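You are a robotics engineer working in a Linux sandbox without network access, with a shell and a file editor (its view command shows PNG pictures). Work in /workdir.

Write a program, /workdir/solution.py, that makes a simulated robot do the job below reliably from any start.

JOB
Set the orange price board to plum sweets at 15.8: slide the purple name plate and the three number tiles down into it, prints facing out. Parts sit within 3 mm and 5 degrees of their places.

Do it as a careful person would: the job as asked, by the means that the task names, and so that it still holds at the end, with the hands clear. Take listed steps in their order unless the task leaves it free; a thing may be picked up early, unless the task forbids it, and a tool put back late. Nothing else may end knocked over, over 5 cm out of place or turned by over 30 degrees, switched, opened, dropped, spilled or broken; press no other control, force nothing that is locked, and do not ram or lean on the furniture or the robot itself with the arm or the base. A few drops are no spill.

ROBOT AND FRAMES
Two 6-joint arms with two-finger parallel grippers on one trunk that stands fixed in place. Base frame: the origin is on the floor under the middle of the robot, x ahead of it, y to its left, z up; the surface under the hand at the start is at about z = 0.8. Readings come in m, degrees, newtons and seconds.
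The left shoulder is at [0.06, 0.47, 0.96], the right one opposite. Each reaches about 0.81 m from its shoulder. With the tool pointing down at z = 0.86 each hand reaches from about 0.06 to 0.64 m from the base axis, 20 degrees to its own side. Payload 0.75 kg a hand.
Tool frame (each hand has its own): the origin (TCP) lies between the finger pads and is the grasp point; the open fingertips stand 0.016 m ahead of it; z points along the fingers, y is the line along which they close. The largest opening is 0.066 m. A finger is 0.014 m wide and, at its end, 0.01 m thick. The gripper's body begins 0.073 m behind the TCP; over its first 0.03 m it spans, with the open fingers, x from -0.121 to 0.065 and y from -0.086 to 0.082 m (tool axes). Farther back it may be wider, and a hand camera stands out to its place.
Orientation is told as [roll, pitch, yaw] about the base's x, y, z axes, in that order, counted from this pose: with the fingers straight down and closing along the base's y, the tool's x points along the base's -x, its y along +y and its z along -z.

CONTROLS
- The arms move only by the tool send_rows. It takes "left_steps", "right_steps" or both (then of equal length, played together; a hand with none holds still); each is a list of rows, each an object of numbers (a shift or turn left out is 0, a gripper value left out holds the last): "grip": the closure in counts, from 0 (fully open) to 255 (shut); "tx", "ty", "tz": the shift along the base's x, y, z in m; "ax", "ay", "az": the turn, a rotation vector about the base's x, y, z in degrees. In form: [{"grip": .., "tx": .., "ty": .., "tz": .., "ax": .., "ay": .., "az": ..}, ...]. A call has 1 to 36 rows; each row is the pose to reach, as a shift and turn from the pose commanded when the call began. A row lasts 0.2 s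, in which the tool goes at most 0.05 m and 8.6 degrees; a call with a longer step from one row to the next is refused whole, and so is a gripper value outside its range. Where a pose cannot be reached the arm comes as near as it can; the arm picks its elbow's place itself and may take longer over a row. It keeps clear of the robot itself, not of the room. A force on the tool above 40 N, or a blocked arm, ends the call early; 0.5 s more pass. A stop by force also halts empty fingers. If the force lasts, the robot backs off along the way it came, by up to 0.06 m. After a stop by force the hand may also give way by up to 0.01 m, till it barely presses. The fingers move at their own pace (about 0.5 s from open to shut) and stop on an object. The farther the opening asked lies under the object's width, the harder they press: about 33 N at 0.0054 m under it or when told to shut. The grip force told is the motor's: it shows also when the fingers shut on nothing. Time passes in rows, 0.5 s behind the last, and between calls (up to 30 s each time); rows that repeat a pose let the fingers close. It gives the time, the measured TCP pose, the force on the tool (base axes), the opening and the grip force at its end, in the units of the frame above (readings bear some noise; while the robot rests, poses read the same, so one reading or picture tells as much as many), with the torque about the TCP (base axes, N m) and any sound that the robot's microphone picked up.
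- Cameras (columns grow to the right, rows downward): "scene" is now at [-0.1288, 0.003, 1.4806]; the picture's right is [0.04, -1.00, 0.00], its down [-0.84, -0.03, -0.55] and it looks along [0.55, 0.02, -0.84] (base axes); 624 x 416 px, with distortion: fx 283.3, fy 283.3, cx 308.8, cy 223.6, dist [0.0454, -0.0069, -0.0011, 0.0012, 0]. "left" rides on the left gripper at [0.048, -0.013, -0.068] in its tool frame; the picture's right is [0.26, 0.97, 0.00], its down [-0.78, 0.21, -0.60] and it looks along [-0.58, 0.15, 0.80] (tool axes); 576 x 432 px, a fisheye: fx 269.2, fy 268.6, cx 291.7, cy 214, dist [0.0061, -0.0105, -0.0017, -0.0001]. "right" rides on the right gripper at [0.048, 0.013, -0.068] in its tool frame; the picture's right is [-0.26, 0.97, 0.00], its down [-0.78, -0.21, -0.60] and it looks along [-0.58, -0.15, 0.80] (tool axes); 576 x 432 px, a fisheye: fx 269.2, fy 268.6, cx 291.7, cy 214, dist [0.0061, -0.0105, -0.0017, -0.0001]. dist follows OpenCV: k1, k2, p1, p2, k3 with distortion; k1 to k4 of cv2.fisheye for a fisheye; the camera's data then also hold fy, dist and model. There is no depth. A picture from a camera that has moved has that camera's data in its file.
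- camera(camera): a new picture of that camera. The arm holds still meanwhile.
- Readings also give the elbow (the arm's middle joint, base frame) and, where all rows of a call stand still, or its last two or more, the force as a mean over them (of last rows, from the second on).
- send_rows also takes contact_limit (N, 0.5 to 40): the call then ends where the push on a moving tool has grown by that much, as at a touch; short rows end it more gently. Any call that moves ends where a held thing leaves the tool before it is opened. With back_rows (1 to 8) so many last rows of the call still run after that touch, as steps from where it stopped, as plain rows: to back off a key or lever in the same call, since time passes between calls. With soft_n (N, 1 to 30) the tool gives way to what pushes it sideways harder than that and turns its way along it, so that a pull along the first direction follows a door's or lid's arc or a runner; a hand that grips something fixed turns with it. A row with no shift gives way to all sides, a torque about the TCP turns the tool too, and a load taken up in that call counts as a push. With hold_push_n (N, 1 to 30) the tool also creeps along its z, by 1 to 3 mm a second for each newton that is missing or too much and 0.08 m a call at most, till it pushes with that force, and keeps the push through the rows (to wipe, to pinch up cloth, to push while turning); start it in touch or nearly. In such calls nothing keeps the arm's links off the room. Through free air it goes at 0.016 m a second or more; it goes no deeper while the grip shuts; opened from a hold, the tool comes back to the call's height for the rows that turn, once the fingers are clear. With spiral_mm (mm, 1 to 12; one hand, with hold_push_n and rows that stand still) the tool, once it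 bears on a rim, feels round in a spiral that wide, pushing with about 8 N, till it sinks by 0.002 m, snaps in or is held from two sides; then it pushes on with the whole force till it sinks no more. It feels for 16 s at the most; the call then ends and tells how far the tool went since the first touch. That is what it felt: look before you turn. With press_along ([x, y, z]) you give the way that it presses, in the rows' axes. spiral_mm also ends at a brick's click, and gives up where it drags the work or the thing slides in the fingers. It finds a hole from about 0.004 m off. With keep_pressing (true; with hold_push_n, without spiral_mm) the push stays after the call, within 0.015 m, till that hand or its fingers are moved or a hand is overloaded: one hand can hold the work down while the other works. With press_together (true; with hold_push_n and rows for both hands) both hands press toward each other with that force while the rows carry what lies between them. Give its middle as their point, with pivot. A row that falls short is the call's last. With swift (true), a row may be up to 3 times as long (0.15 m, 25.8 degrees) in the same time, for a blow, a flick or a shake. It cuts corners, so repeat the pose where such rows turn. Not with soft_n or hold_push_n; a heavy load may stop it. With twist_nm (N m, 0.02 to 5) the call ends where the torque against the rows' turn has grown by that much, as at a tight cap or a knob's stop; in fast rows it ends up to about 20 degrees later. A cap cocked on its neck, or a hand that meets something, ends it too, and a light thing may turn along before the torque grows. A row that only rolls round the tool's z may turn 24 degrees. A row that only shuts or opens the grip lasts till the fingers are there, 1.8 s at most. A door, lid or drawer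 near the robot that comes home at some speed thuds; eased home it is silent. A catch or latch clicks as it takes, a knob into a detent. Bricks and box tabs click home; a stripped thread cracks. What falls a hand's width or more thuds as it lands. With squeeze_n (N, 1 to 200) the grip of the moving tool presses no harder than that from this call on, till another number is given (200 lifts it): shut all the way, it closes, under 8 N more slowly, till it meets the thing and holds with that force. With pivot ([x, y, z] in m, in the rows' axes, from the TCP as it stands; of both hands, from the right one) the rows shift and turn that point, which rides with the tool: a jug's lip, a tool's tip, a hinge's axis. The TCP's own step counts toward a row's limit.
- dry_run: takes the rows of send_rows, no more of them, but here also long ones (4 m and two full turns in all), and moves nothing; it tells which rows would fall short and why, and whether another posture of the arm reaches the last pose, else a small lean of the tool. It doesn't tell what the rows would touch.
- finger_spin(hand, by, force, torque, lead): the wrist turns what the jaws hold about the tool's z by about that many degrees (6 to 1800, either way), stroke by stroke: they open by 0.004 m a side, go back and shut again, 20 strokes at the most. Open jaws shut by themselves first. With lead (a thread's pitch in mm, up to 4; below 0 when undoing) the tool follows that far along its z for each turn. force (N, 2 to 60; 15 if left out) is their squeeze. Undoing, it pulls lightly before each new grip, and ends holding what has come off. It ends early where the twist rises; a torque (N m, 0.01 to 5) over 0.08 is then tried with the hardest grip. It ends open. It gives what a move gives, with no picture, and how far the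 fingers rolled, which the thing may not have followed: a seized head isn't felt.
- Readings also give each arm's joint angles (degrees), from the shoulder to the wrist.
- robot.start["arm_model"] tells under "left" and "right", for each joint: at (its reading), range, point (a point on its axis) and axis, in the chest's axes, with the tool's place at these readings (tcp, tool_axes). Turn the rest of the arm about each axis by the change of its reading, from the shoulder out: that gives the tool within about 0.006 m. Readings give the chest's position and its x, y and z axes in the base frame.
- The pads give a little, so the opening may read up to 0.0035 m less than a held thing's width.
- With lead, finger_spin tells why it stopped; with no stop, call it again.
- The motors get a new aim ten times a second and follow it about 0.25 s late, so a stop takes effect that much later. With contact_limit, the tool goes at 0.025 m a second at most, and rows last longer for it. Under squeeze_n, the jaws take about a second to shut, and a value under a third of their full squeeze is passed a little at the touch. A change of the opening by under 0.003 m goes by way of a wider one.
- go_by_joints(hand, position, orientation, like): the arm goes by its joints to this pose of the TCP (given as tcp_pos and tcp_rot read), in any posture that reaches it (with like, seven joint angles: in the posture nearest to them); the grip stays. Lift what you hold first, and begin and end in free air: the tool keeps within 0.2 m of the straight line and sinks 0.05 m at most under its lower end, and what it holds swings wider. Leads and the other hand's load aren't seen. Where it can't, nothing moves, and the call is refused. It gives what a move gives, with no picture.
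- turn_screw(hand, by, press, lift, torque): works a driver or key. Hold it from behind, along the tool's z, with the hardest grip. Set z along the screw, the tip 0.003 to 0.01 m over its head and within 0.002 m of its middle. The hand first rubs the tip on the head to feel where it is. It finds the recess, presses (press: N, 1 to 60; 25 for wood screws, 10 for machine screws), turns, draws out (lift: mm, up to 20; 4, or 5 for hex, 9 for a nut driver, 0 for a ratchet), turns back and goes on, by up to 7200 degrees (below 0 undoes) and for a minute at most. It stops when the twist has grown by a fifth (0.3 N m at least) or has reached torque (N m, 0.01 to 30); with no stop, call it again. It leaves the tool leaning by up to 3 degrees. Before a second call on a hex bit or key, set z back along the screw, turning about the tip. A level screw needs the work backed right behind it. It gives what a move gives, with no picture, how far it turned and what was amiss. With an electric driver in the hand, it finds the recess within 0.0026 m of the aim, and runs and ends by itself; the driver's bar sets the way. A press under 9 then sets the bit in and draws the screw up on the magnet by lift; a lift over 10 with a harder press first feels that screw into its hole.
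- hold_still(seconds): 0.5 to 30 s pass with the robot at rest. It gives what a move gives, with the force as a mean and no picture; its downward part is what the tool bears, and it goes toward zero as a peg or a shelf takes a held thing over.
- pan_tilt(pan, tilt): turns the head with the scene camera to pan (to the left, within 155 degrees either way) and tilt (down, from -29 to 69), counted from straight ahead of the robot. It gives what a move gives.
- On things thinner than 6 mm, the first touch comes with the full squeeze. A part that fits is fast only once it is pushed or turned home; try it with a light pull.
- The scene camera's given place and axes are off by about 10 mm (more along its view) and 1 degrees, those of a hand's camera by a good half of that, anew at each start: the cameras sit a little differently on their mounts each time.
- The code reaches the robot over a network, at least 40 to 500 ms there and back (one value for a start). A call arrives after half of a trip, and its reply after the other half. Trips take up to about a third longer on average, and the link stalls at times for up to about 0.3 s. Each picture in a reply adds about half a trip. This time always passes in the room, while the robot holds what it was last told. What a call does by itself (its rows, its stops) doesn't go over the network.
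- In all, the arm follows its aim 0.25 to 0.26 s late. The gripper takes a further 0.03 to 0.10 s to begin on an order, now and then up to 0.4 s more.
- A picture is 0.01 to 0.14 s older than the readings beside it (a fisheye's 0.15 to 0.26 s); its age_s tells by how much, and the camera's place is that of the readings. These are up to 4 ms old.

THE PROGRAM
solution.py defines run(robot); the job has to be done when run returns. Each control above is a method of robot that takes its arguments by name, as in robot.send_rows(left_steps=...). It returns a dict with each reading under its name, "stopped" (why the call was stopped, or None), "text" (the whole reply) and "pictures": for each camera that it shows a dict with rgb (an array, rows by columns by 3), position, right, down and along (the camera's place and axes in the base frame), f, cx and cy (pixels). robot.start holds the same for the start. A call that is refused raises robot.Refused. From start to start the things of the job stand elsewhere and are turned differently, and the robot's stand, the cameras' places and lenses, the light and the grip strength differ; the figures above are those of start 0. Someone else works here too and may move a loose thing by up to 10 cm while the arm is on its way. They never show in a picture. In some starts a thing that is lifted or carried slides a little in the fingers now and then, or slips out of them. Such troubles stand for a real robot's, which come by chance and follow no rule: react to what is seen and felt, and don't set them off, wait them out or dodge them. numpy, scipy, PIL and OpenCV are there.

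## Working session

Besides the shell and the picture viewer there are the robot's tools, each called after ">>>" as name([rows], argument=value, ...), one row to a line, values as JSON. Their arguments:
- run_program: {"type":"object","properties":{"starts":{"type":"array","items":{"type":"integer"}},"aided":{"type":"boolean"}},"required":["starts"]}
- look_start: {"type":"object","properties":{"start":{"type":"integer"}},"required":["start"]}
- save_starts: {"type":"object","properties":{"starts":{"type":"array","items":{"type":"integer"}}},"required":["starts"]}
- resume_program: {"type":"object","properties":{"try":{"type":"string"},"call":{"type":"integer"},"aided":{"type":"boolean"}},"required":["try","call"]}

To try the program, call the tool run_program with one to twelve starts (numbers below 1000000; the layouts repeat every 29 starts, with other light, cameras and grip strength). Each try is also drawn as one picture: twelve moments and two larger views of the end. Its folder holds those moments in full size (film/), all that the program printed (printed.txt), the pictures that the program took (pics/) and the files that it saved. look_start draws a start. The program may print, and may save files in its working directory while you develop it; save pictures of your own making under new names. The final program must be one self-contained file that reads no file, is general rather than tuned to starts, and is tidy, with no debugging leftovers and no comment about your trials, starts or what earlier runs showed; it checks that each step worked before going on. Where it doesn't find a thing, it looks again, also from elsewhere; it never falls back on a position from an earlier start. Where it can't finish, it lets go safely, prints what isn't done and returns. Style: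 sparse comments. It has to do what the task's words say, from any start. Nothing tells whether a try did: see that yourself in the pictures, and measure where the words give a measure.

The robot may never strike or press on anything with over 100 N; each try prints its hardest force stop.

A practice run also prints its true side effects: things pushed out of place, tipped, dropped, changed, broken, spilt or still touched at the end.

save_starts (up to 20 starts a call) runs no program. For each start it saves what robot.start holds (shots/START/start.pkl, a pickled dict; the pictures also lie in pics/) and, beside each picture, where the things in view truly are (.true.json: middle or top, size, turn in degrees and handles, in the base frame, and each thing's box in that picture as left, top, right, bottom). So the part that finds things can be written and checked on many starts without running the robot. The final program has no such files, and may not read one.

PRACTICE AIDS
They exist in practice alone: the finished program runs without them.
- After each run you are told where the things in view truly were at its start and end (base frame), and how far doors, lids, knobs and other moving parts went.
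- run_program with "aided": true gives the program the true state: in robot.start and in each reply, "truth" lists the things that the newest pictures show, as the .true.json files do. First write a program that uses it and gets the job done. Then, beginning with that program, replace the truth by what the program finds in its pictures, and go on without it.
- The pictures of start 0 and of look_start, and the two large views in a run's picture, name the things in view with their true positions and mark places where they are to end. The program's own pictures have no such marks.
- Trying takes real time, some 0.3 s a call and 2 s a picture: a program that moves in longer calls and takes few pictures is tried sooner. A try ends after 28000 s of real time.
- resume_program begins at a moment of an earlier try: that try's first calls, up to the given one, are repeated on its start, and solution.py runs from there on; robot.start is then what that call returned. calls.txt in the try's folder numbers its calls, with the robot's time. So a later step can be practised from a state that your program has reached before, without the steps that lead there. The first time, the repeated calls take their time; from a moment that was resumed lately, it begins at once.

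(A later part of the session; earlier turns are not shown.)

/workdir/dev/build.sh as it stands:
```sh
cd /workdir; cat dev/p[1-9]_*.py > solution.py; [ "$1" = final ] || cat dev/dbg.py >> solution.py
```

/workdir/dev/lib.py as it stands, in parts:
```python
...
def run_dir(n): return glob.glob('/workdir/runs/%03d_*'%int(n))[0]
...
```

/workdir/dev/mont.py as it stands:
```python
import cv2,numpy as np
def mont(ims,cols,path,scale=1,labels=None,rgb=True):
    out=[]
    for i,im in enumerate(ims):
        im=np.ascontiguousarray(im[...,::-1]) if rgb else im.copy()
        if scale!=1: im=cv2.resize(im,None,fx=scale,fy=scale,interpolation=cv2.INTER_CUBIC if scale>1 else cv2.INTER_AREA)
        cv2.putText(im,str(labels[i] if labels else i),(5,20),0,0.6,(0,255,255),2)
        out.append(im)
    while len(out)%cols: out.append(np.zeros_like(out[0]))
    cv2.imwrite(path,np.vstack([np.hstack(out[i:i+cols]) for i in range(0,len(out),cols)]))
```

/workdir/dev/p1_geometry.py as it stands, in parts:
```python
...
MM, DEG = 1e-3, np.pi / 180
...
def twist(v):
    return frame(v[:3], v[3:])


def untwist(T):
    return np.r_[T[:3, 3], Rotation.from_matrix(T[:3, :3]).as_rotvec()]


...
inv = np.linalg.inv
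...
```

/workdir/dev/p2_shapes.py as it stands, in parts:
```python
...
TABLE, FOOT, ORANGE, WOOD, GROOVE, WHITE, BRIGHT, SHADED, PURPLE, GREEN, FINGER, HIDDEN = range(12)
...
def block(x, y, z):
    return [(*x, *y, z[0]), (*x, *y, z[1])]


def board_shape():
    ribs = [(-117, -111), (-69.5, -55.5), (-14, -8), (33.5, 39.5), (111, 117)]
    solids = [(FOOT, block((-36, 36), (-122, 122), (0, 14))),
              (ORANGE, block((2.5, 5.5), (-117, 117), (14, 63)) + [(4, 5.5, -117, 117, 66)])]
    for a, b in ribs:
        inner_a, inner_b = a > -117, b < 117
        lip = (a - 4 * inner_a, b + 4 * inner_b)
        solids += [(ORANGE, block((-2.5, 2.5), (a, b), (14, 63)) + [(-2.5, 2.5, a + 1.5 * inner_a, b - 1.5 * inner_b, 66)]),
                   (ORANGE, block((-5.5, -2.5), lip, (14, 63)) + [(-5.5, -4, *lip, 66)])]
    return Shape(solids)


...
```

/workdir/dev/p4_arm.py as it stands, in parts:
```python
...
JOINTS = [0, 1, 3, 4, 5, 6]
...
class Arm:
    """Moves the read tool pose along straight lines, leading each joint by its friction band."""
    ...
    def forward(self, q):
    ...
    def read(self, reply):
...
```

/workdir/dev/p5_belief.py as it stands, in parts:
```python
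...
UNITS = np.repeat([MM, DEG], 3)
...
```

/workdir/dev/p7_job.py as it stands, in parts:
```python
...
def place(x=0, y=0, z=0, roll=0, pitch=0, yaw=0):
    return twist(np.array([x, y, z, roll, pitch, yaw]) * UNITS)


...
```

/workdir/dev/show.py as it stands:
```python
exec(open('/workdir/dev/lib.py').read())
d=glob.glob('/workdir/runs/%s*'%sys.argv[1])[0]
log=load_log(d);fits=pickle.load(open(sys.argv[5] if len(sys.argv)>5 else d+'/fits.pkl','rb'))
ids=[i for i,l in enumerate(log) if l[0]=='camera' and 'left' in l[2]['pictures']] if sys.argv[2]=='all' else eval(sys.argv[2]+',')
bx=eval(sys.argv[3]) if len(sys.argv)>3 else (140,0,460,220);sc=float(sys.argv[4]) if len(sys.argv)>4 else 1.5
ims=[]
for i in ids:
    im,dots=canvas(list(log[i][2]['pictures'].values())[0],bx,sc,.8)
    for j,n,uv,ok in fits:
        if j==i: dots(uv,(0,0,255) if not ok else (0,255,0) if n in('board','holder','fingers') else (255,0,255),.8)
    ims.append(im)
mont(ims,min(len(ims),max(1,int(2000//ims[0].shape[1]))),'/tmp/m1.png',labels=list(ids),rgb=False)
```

View /tmp/m1.png

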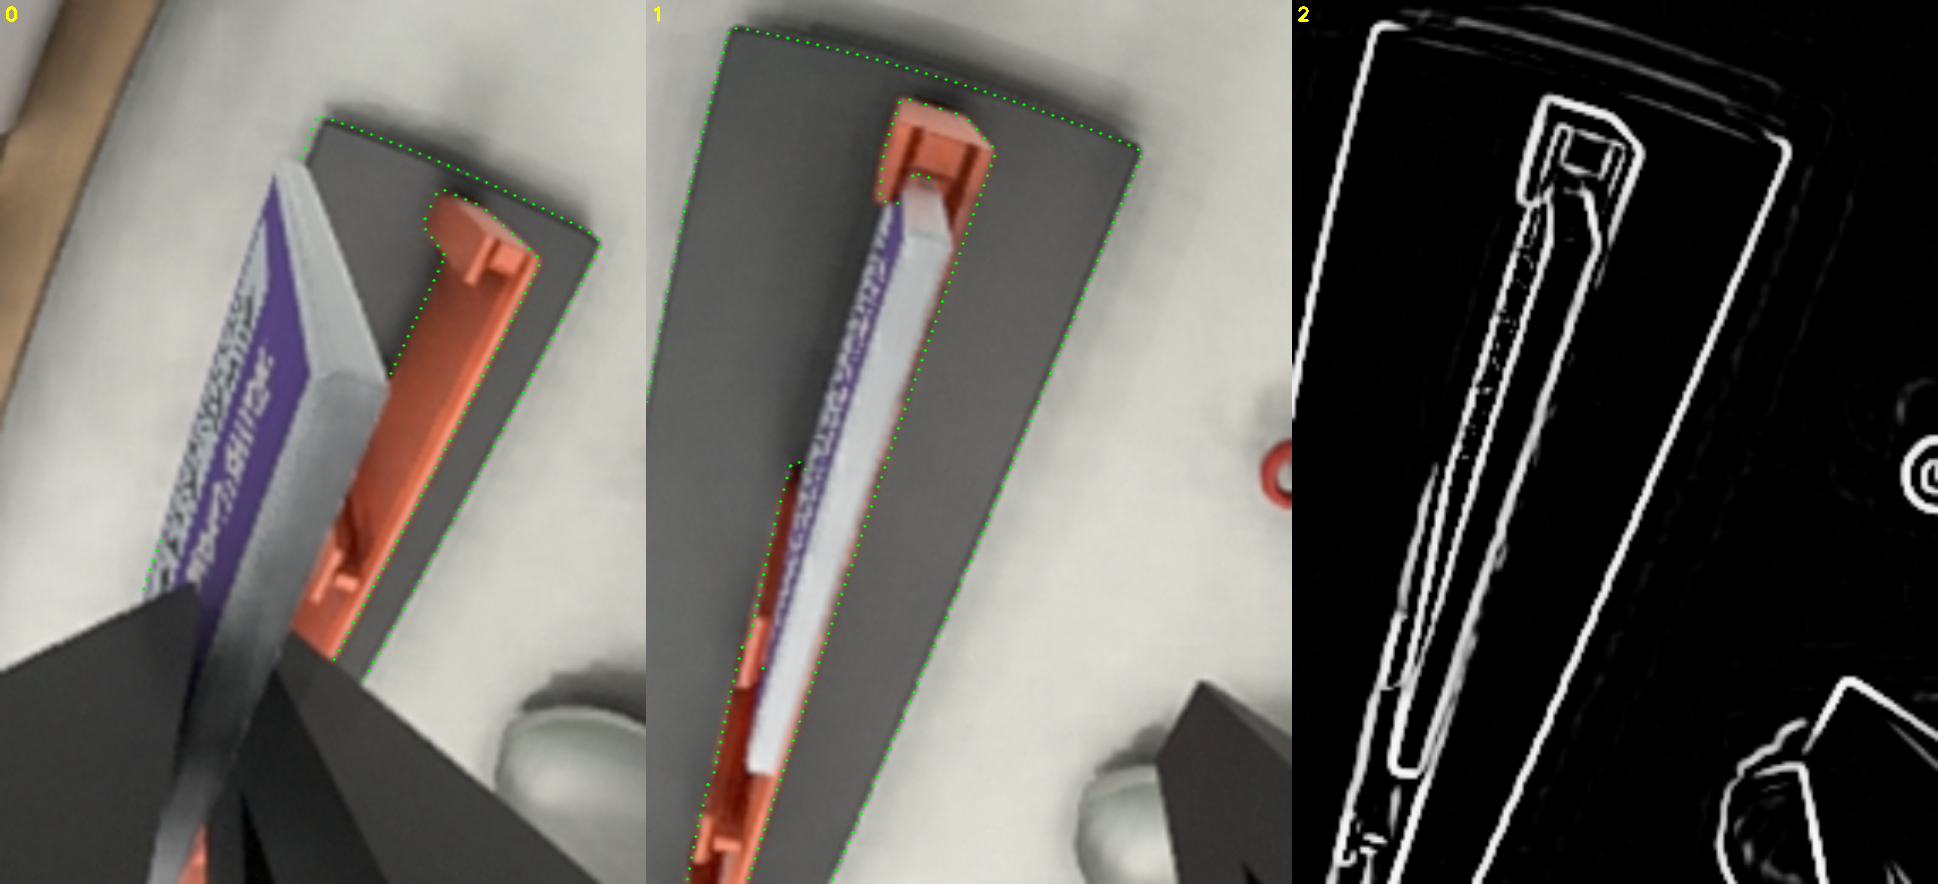

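```bash
cd /workdir; python - <<'E'
s=open('dev/p2_shapes.py').read()
s=s.replace("""    solids = [(FOOT, block((-36, 36), (-122, 122), (0, 14))),
""","""    shadow = (HIDDEN, block((-36, 36), (122, 136), (0, 1)))
    solids = [(FOOT, block((-36, 36), (-122, 122), (0, 14))), shadow,
""")
open('dev/p2_shapes.py','w').write(s)
E
time python dev/replay.py 10 > /tmp/r10.txt; sed 's/ sd \[[^]]*\]//' /tmp/r10.txt | cut -c1-160 | awk '($1<45 && $1>9) || $1==149'; sh dev/build.sh
```

```text
18 FIT purple ok q 0.52 0.22 n 147 v [-0.0 -0.4 -0.3 -1.4 -0.4 0.4] chi 1.8 pose [0.5 1.0 75.6 -6.6 0.4 -0.3] E 
18 FIT board ok q 0.98 0.78 n 131 v [17.3 -12.4 -0.2 -0.7 -0.9 -2.4] chi 2.7 pose [440.3 250.2 800.0 -0.0 -0.0 5.6] E [-4.0 14.2 -0.4 2.5 -3.2 1.5]
20 FIT purple ok q 0.58 0.26 n 172 v [-0.6 0.2 1.2 -0.1 0.2 -0.4] chi 2.0 pose [0.9 0.8 74.5 -6.6 0.2 -0.0] E 
20 FIT board ok q 0.97 0.68 n 140 v [-1.3 -2.8 1.1 -0.4 -0.3 -0.3] chi 1.5 pose [440.1 248.8 800.0 -0.0 -0.0 5.0] E [-4.0 12.2 -1.1 2.2 -3.7 1.2]
22 FIT purple ok q 0.77 0.57 n 172 v [-0.4 0.1 0.5 -0.1 0.2 -0.2] chi 1.8 pose [1.1 0.5 74.0 -6.5 0.1 0.2] E 
22 FIT board ok q 0.99 0.89 n 140 v [0.7 0.4 -0.1 0.0 -0.3 0.2] chi 1.0 pose [440.1 248.8 800.0 -0.0 -0.0 5.0] E [-3.7 11.9 -1.1 1.9 -3.6 1.0]
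27 FIT purple ok q 0.76 0.46 n 174 v [-0.2 0.1 0.2 -0.0 0.1 -0.1] chi 1.1 pose [1.2 0.5 73.8 -6.5 0.0 0.2] E 
27 FIT board ok q 0.98 0.91 n 138 v [0.1 0.0 0.1 -0.0 -0.0 0.1] chi 0.5 pose [440.1 248.9 800.0 -0.0 -0.0 5.0] E [-3.7 11.9 -1.2 1.8 -3.7 1.0]
41 FIT board ok q 0.96 0.63 n 331 v [0.5 0.1 0.2 -0.1 0.0 0.2] chi 1.2 pose [440.0 249.1 800.0 -0.0 -0.0 5.1] E [-3.6 12.3 -1.3 1.8 -3.7 0.8]
41 FIT purple ok q 0.95 0.18 n 153 v [-0.4 -0.0 1.1 0.1 -0.4 -0.0] chi 1.2 pose [-0.4 75.2 15.1 0.1 -0.4 -0.0] E 
44 FIT holder ok q 1.00 1.00 n 140 v [-8.5 9.1 1.7 0.9 0.7 1.5] chi 2.3 pose [327.5 241.0 800.1 0.0 -0.0 -1.7] E [2.5 4.6 -4.0 2.1 -2.9 -1.6]
44 FIT 1 ok q 0.94 0.86 n 86 v [-0.1 -4.8 -0.4 0.4 0.6 0.1] chi 1.8 pose [-0.1 9.9 5.0 -0.0 2.9 0.1] E 
149 FIT board ok q 0.96 0.55 n 200 v [-0.0 0.1 0.2 -0.0 -0.1 0.1] chi 0.6 pose [438.8 244.7 799.9 -0.0 -0.0 2.2] E [3.3 2.7 -2.5 2.4 -3.6 -1.8]
149 FIT 8 NO q 0.44 0.21 n 71 v [-0.5 -0.2 1.1 0.2 -1.3 -0.1] chi 2.2 pose [0.0 -90.2 14.0 0.0 0.0 0.0] E 
real	0m34.482s
user	0m51.988s
sys	0m0.707s
```

>>> run_program(starts=[2,3,4,5])

```text
start 2: the program ran to its end; ended at 120 s after 78 calls; force stops 0; side effects: none; picture: runs/011_start2/film.png
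truly, at the start (base frame, m): purple name plate middle [0.269, 0.119, 0.845], turned -90.0 degrees; number one tile middle [0.274, 0.192, 0.845], turned -90.0 degrees; number five tile middle [0.273, -0.012, 0.845], turned -90.0 degrees; number eight tile middle [0.274, 0.308, 0.845], turned -90.0 degrees; green sweet middle [0.543, -0.303, 0.844], turned 0.0 degrees; green name plate middle [0.27, 0.381, 0.845], turned -90.0 degrees; green sweet middle [0.496, -0.3, 0.817], turned -1.0 degrees; green sweet middle [0.524, -0.3, 0.83], turned 168.0 degrees; green sweet middle [0.497, -0.259, 0.842], turned -11.0 degrees; green sweet middle [0.555, -0.26, 0.856], turned -175.0 degrees; green sweet middle [0.549, -0.247, 0.865], turned 102.0 degrees; green sweet middle [0.584, -0.274, 0.86], turned 130.0 degrees; green sweet middle [0.501, -0.216, 0.857], turned -176.0 degrees; green sweet middle [0.592, -0.288, 0.845], turned -47.0 degrees; green sweet middle [0.521, -0.228, 0.852], turned 19.0 degrees; green sweet middle [0.51, -0.238, 0.832], turned 52.0 degrees
truly, at the end (base frame, m): purple name plate middle [0.395, 0.324, 0.854], turned -90.0 degrees; number one tile middle [0.395, 0.263, 0.854], turned -90.0 degrees; number five tile middle [0.272, -0.012, 0.845], turned -91.0 degrees; number eight tile middle [0.274, 0.308, 0.845], turned -91.0 degrees; number two tile middle [0.271, 0.046, 0.845], turned -91.0 degrees; tile holder middle [0.27, 0.192, 0.808], turned -91.0 degrees; green sweet middle [0.5, -0.087, 0.825], turned -1.0 degrees; green sweet middle [0.521, -0.036, 0.839], turned 54.0 degrees; green sweet middle [0.522, -0.054, 0.837], turned 171.0 degrees; green sweet middle [0.508, -0.109, 0.851], turned -124.0 degrees; green sweet middle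 [0.52, -0.058, 0.818], turned 98.0 degrees; green sweet middle [0.498, -0.145, 0.853], turned -168.0 degrees; green sweet middle [0.518, -0.124, 0.823], turned -60.0 degrees; green tub lid middle [0.53, 0.08, 0.864], turned -90.0 degrees; green sweet middle [0.549, -0.022, 0.829], turned 179.0 degrees; tub with the green lid middle [0.53, 0.08, 0.833], turned -90.0 degrees
truly, parts that move: spray bottle trigger turns from 0 (shut) to 20 (open) degrees: -0 at the start, -0 to -0 on the way, -0 at the end
Not done: the part is gone

start 3: the program ran to its end; ended at 123 s after 74 calls; force stops 0; side effects: none; picture: runs/011_start3/film.png
truly, at the start (base frame, m): purple name plate middle [0.292, 0.18, 0.845], turned -90.0 degrees; number one tile middle [0.296, 0.253, 0.845], turned -90.0 degrees; number five tile middle [0.297, 0.049, 0.845], turned -90.0 degrees; number eight tile middle [0.296, 0.369, 0.845], turned -90.0 degrees; number three tile middle [0.296, 0.311, 0.845], turned -90.0 degrees; green name plate middle [0.291, 0.442, 0.845], turned -90.0 degrees; green sweet middle [0.543, -0.303, 0.844], turned 0.0 degrees; green sweet middle [0.496, -0.3, 0.817], turned -1.0 degrees; green sweet middle [0.524, -0.3, 0.83], turned 168.0 degrees; tile holder middle [0.294, 0.253, 0.808], turned -90.0 degrees; green sweet middle [0.497, -0.259, 0.842], turned -11.0 degrees; price board middle [0.395, 0.25, 0.833], turned -90.0 degrees; green sweet middle [0.555, -0.26, 0.856], turned -175.0 degrees; green sweet middle [0.549, -0.247, 0.865], turned 102.0 degrees; green sweet middle [0.584, -0.274, 0.86], turned 130.0 degrees; green sweet middle [0.501, -0.216, 0.857], turned -176.0 degrees
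truly, at the end (base frame, m): purple name plate middle [0.395, 0.324, 0.854], turned -90.0 degrees; number one tile middle [0.395, 0.263, 0.854], turned -90.0 degrees; number five tile middle [0.297, 0.049, 0.845], turned -90.0 degrees; number eight tile middle [0.296, 0.369, 0.845], turned -90.0 degrees; number two tile middle [0.297, 0.107, 0.845], turned -90.0 degrees; tile holder middle [0.294, 0.253, 0.808], turned -90.0 degrees; green tub lid middle [0.53, 0.08, 0.864], turned -90.0 degrees; price board middle [0.395, 0.25, 0.833], turned -90.0 degrees; tub with the green lid middle [0.53, 0.08, 0.833], turned -90.0 degrees; number three tile middle [0.296, 0.311, 0.845], turned -90.0 degrees; green sweet middle [0.522, -0.054, 0.837], turned 171.0 degrees; green sweet middle [0.5, -0.087, 0.825], turned -1.0 degrees; green sweet middle [0.508, -0.109, 0.851], turned -124.0 degrees; green sweet middle [0.549, -0.022, 0.829], turned 179.0 degrees; green sweet middle [0.498, -0.145, 0.853], turned -168.0 degrees; purple sweet middle [0.526, -0.094, 0.82], turned 8.0 degrees
truly, parts that move: spray bottle trigger turns from 0 (shut) to 20 (open) degrees: -0 at the start, -0 to -0 on the way, -0 at the end
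Not done: the part is gone

start 4: the program ran to its end; ended at 236 s after 142 calls; force stops 0; side effects: none; picture: runs/011_start4/film.png
truly, at the start (base frame, m): purple name plate middle [0.346, 0.153, 0.845], turned -89.0 degrees; number one tile middle [0.349, 0.226, 0.845], turned -89.0 degrees; number five tile middle [0.352, 0.022, 0.845], turned -89.0 degrees; number eight tile middle [0.347, 0.342, 0.845], turned -89.0 degrees; green name plate middle [0.341, 0.415, 0.845], turned -89.0 degrees; number three tile middle [0.348, 0.284, 0.845], turned -89.0 degrees; green sweet middle [0.546, -0.3, 0.817], turned -1.0 degrees; green sweet middle [0.574, -0.3, 0.83], turned 168.0 degrees; green sweet middle [0.593, -0.303, 0.844], turned 0.0 degrees; green sweet middle [0.547, -0.259, 0.842], turned -11.0 degrees; green sweet middle [0.599, -0.247, 0.865], turned 102.0 degrees; green sweet middle [0.551, -0.216, 0.857], turned -176.0 degrees; green sweet middle [0.605, -0.26, 0.856], turned -175.0 degrees; green sweet middle [0.56, -0.238, 0.832], turned 52.0 degrees; tile holder middle [0.346, 0.226, 0.808], turned -89.0 degrees; green sweet middle [0.571, -0.228, 0.852], turned 19.0 degrees
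truly, at the end (base frame, m): purple name plate middle [0.445, 0.324, 0.854], turned -90.0 degrees; number one tile middle [0.445, 0.263, 0.854], turned -90.0 degrees; number five tile middle [0.445, 0.215, 0.854], turned -90.0 degrees; number eight tile middle [0.445, 0.161, 0.854], turned -90.0 degrees; number three tile middle [0.347, 0.284, 0.845], turned -89.0 degrees; tile holder middle [0.345, 0.226, 0.808], turned -89.0 degrees; price board middle [0.445, 0.25, 0.833], turned -90.0 degrees; number two tile middle [0.349, 0.08, 0.845], turned -89.0 degrees; green name plate middle [0.34, 0.415, 0.845], turned -89.0 degrees; green tub lid middle [0.58, 0.08, 0.864], turned -90.0 degrees; tub with the green lid middle [0.58, 0.08, 0.833], turned -90.0 degrees; sweet scoop middle [0.65, 0.215, 0.821], turned 2.0 degrees; tongs middle [0.676, 0.34, 0.815], turned 0.0 degrees; green sweet middle [0.571, -0.036, 0.839], turned 54.0 degrees; green sweet middle [0.599, -0.022, 0.829], turned 179.0 degrees; top drawer middle [0.59, 0.298, 0.688], slid to 0.0 (shut 0.0, open 0.695)
truly, parts that move: top drawer slides from 0 (shut) to 695 (open) mm: 0 at the start, 0 to 0 on the way, 0 at the end; spray bottle trigger turns from 0 (shut) to 20 (open) degrees: -0 at the start, -0 to -0 on the way, -0 at the end; second drawer slides from 0 (shut) to 695 (open) mm: 0 at the start, 0 to 0 on the way, 0 at the end

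start 5: the program ran to its end; ended at 265 s after 141 calls; force stops 0; side effects: none; picture: runs/011_start5/film.png
truly, at the start (base frame, m): purple name plate middle [0.245, 0.14, 0.845], turned -89.0 degrees; number one tile middle [0.248, 0.213, 0.845], turned -89.0 degrees; number five tile middle [0.252, 0.009, 0.845], turned -89.0 degrees; number eight tile middle [0.246, 0.329, 0.845], turned -89.0 degrees; number two tile middle [0.251, 0.067, 0.845], turned -89.0 degrees; green name plate middle [0.24, 0.402, 0.845], turned -89.0 degrees; number three tile middle [0.247, 0.271, 0.845], turned -89.0 degrees; tile holder middle [0.246, 0.213, 0.808], turned -89.0 degrees; green tub lid middle [0.53, 0.08, 0.864], turned -90.0 degrees; green sweet middle [0.521, -0.036, 0.839], turned 54.0 degrees; green sweet middle [0.508, -0.109, 0.851], turned -124.0 degrees; green sweet middle [0.5, -0.087, 0.825], turned -1.0 degrees; green sweet middle [0.522, -0.054, 0.837], turned 171.0 degrees; green sweet middle [0.498, -0.145, 0.853], turned -168.0 degrees; price board middle [0.395, 0.25, 0.833], turned -90.0 degrees; green sweet middle [0.52, -0.059, 0.818], turned 98.0 degrees
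truly, at the end (base frame, m): purple name plate middle [0.395, 0.324, 0.854], turned -90.0 degrees; number one tile middle [0.396, 0.262, 0.854], turned -90.0 degrees; number five tile middle [0.395, 0.215, 0.854], turned -90.0 degrees; number eight tile middle [0.395, 0.16, 0.854], turned -90.0 degrees; number three tile middle [0.246, 0.271, 0.845], turned -89.0 degrees; price board middle [0.395, 0.25, 0.833], turned -90.0 degrees; tile holder middle [0.244, 0.213, 0.808], turned -89.0 degrees; green name plate middle [0.239, 0.402, 0.845], turned -89.0 degrees; number two tile middle [0.25, 0.067, 0.845], turned -89.0 degrees; green tub lid middle [0.53, 0.08, 0.864], turned -90.0 degrees; tub with the green lid middle [0.53, 0.08, 0.833], turned -90.0 degrees; sweet scoop middle [0.6, 0.215, 0.821], turned 2.0 degrees; tongs middle [0.626, 0.339, 0.815], turned 0.0 degrees; green sweet middle [0.497, -0.259, 0.842], turned -11.0 degrees; green sweet middle [0.496, -0.3, 0.817], turned -1.0 degrees; green sweet middle [0.521, -0.036, 0.839], turned 54.0 degrees
truly, parts that move: spray bottle trigger turns from 0 (shut) to 20 (open) degrees: -0 at the start, -0 to -0 on the way, -0 at the end; top drawer slides from 0 (shut) to 695 (open) mm: 0 at the start, 0 to 0 on the way, 0 at the end
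```

```bash
cd /workdir; sed -i "s|^def run_dir(n).*|def run_dir(n): return glob.glob('/workdir/runs/%03d_start%s'%(int(str(n).split('_')[0]),(str(n).split('_')+['*'])[1]))[0]|" dev/lib.py; sed -i "s|^d=glob.glob.*|d=run_dir(sys.argv[1])|" dev/show.py; for s in 2 3; do tail -4 runs/011_start$s/dbg.txt | cut -c1-200; done; export OMP_NUM_THREADS=1 OPENBLAS_NUM_THREADS=1; (for s in 2 4; do python dev/replay.py 11_$s > /tmp/r11_$s.txt; done) & (for s in 3 5; do python dev/replay.py 11_$s > /tmp/r11_$s.txt; done); wait; wc -l /tmp/r11*
cat > dev/emodel.py <<'E'
exec(open('/workdir/dev/lib.py').read())
from scipy.optimize import least_squares
def load(n):
    M=[m for m in pickle.load(open(f'/tmp/meas{n}.pkl','rb')) if m['ok'] and m['q']>.6]
    log=pickle.load(open(run_dir(n)+'/log.pkl','rb'))
    class R: start=log[0][2]
    A=Arm(R,'left');out=[]
    for m in M:
        if m['name'] in('board','holder') or m['parent']=='holder' and m['name'] in('purple','1','5','8'):
            q=A.solve(m['read'],np.radians(m['joints']['left_joint angles'])[JOINTS]);T,J=A.forward(q)
            H=m['info']+inv(m['cov'])
            # remove the prior's pull
            w,U=np.linalg.eigh(m['info']*np.outer(UNITS,UNITS));w=np.maximum(w,0)
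            vml=np.linalg.solve(m['info']+1e-3*np.diag(UNITS**-2),inv(m['cov'])@m['v'])
            out.append(dict(m,q=q,J=J,W=(U*np.sqrt(w)).T/UNITS,T=m['T']@twist(vml),qual=m['q']))
    return A,out,M[-1]['F']
def solve(A,ms,F,mode,verbose=False):
    P0={m['name']:m['pose'] for m in ms};names=list(P0)
    def unpack(x):
        P={}
        for k,n in enumerate(names):
            a=x[24+3*k:27+3*k];P[n]=P0[n]@(place(a[0],a[1],0,yaw=a[2]) if n in('board','holder') else place(0,a[0],0,pitch=a[1]))
        return P
    def res(x,parts=False):
        P=unpack(x);r=[]
        for m in ms:
            tau=m['J'][2]+(np.cross(m['read'][:3,2]*-.1,[0,0,1])@m['J'][3:]) # lever of gravity
            T=A.forward(m['q']+x[:6]*DEG+x[12:18]*DEG*tau/.4)[0]@twist(x[6:12]*UNITS)
            B=P[m['name']] if m['parent']=='base' else P['holder']@P[m['name']]
            r.append(m['W']@untwist(inv(m['T'])@F@inv(T)@B))
        if parts: return np.array(r)
        return np.r_[np.concatenate(r),x[:24]/mode,x[24:]/50]
    s=least_squares(res,np.zeros(24+3*len(names)),loss='soft_l1',f_scale=2,max_nfev=15)
    r=res(s.x,True);return np.sqrt((r**2).sum(1)),s.x
if __name__=='__main__':
  for n in sys.argv[1:]:
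    A,ms,F=load(n);e=1e-3
    for nm,mode in (('tool',[e]*6+[9]*3+[5]*3+[e]*12),('joint',[3]*6+[1]*3+[.5]*3+[e]*12),('joint+tool',[3]*6+[9]*3+[5]*3+[e]*12),('joint+sag',[3]*6+[1]*3+[.5]*3+[3]*6+[e]*6)):
        c,x=solve(A,ms,F,np.array(mode));print(n,nm,'median chi %.1f mean %.1f max %.1f'%(np.median(c),c.mean(),c.max()),x[:6],x[6:12],x[13:15])
E
python dev/emodel.py 10 11_4 11_5 11_2
```

```text
76 FIT 5 ok q 0.54 0.27 n 50 v [-1.3 2.9 4.3 -1.1 7.1 0.0] chi 3.3 sd [0.5 0.8 1.4 0.8 0.6 0.4] pose [0.0 -205.9 5.0 0.0 2.7 0.0] E 
77 go [280.9 -2.1 880.0] miss [1.9 -1.3 0.8 -0.4 -0.1 -0.3] F [-3.7 2.6 0.9] w 66.1
78 FIT holder NO q 0.36 0.00 n 139 v [12.3 -4.8 3.5 0.1 -0.3 0.1] chi 3.9 sd [0.7 2.4 5.4 1.2 1.1 0.2] pose [281.1 201.9 800.0 0.0 -0.0 -0.1] E [-6.5 8.6 23.5 8.6 -1.1 1.0]
Not done: the part is gone
73 go [308.0 59.3 940.2] miss [-0.2 1.4 -1.8 0.0 0.1 0.1] F [-3.0 7.5 -1.4] w 65.8
74 FIT holder ok q 0.86 0.52 n 132 v [13.5 -18.9 -31.3 -1.9 -1.3 0.3] chi 3.7 sd [0.8 0.8 4.2 1.3 0.8 0.2] pose [312.1 266.5 800.0 -0.0 -0.0 -0.6] E [-18.8 -10.8 30.8 -1.7 0.9 2.5]
74 FIT 5 NO q 0.16 0.02 n 51 v [0.0 0.0 0.0 -0.0 0.4 0.0] chi 0.5 sd [0.4 1.3 1.6 1.4 0.4 0.4] pose [-0.0 -209.0 5.0 -0.0 0.9 -0.0] E 
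Not done: the part is gone
   42 /tmp/r11_2.txt
   39 /tmp/r11_3.txt
   66 /tmp/r11_4.txt
   66 /tmp/r11_5.txt
  213 total
10 tool median chi 13.0 mean 22.3 max 96.3 [ 0.  0.  0. -0. -0. -0.] [ 0.13 -3.64  1.2  -0.98  2.15  4.95] [-0.   -0.01]
10 joint median chi 2.6 mean 4.9 max 24.7 [ 1.78 -0.52  0.65 -2.96 -0.26 -1.2 ] [-0.26  0.11  1.17 -0.38  0.82  0.95] [ 0. -0.]
10 joint+tool median chi 2.8 mean 5.3 max 26.0 [ 1.75 -0.52  0.66 -2.93 -0.25 -1.07] [-0.36 -0.04  1.1  -0.43  0.83  1.09] [ 0. -0.]
10 joint+sag median chi 2.5 mean 4.5 max 21.6 [ 1.83  0.03  0.18 -3.06 -0.33 -1.18] [-0.41 -0.11  0.49 -0.42  0.67  0.87] [ 0.42 -0.63]
11_4 tool median chi 6.1 mean 8.0 max 24.7 [-0.    0.    0.   -0.   -0.01  0.  ] [ 0.87  1.27  0.6  -1.19  0.67 -0.87] [-0. -0.]
11_4 joint median chi 10.0 mean 11.7 max 61.3 [-0.47  0.28 -0.06 -0.02 -0.34  0.07] [ 0.08  0.13  0.05 -0.39  0.22 -0.07] [-0.01  0.  ]
11_4 joint+tool median chi 10.0 mean 11.7 max 61.3 [-0.47  0.28 -0.06 -0.02 -0.34  0.07] [ 0.08  0.13  0.05 -0.39  0.22 -0.07] [-0.01  0.  ]
11_4 joint+sag median chi 3.1 mean 4.0 max 13.2 [-0.63  0.49 -0.31  0.27 -0.14  0.27] [ 0.17  0.01  0.4  -0.72  0.35 -0.23] [ 0.08 -0.19]
11_5 tool median chi 44.6 mean 46.0 max 163.3 [-0.16 -0.   -0.16 -0.01 -0.    0.  ] [ 0.99  1.85  0.09 -3.65  1.36 -0.87] [0. 0.]
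11_5 joint median chi 12.9 mean 21.5 max 95.4 [-1.29  0.55 -0.4   0.81 -1.46  1.29] [ 1.47  0.33  0.01 -1.81  1.88 -1.25] [0.   0.01]
11_5 joint+tool median chi 12.9 mean 21.5 max 95.5 [-1.29  0.55 -0.4   0.81 -1.46  1.28] [ 1.48  0.33  0.01 -1.82  1.89 -1.26] [0.   0.01]
11_5 joint+sag median chi 6.5 mean 12.4 max 65.8 [-1.71 -0.39  0.15  0.86 -1.88  1.46] [ 2.32  0.05 -0.01 -1.54  0.79 -1.39] [-0.25 -0.22]
11_2 tool median chi 30.9 mean 35.2 max 115.1 [ 0.  0.  0.  0. -0.  0.] [ 0.87  3.15 -0.25 -4.53  1.03 -1.32] [-0. -0.]
11_2 joint median chi 4.9 mean 7.1 max 45.5 [-1.95 -0.12 -0.05  1.7  -1.38  0.48] [ 1.8   0.51  0.07 -1.17  0.34 -0.41] [ 0. -0.]
11_2 joint+tool median chi 5.0 mean 7.1 max 45.8 [-1.94 -0.12 -0.06  1.69 -1.37  0.46] [ 1.83  0.51  0.08 -1.17  0.34 -0.45] [ 0. -0.]
11_2 joint+sag median chi 3.1 mean 5.3 max 39.1 [-2.12 -0.19  0.03  1.72 -1.75  0.37] [ 2.43  0.06  0.02 -0.96  0.14 -0.23] [ 0.16 -0.34]
```

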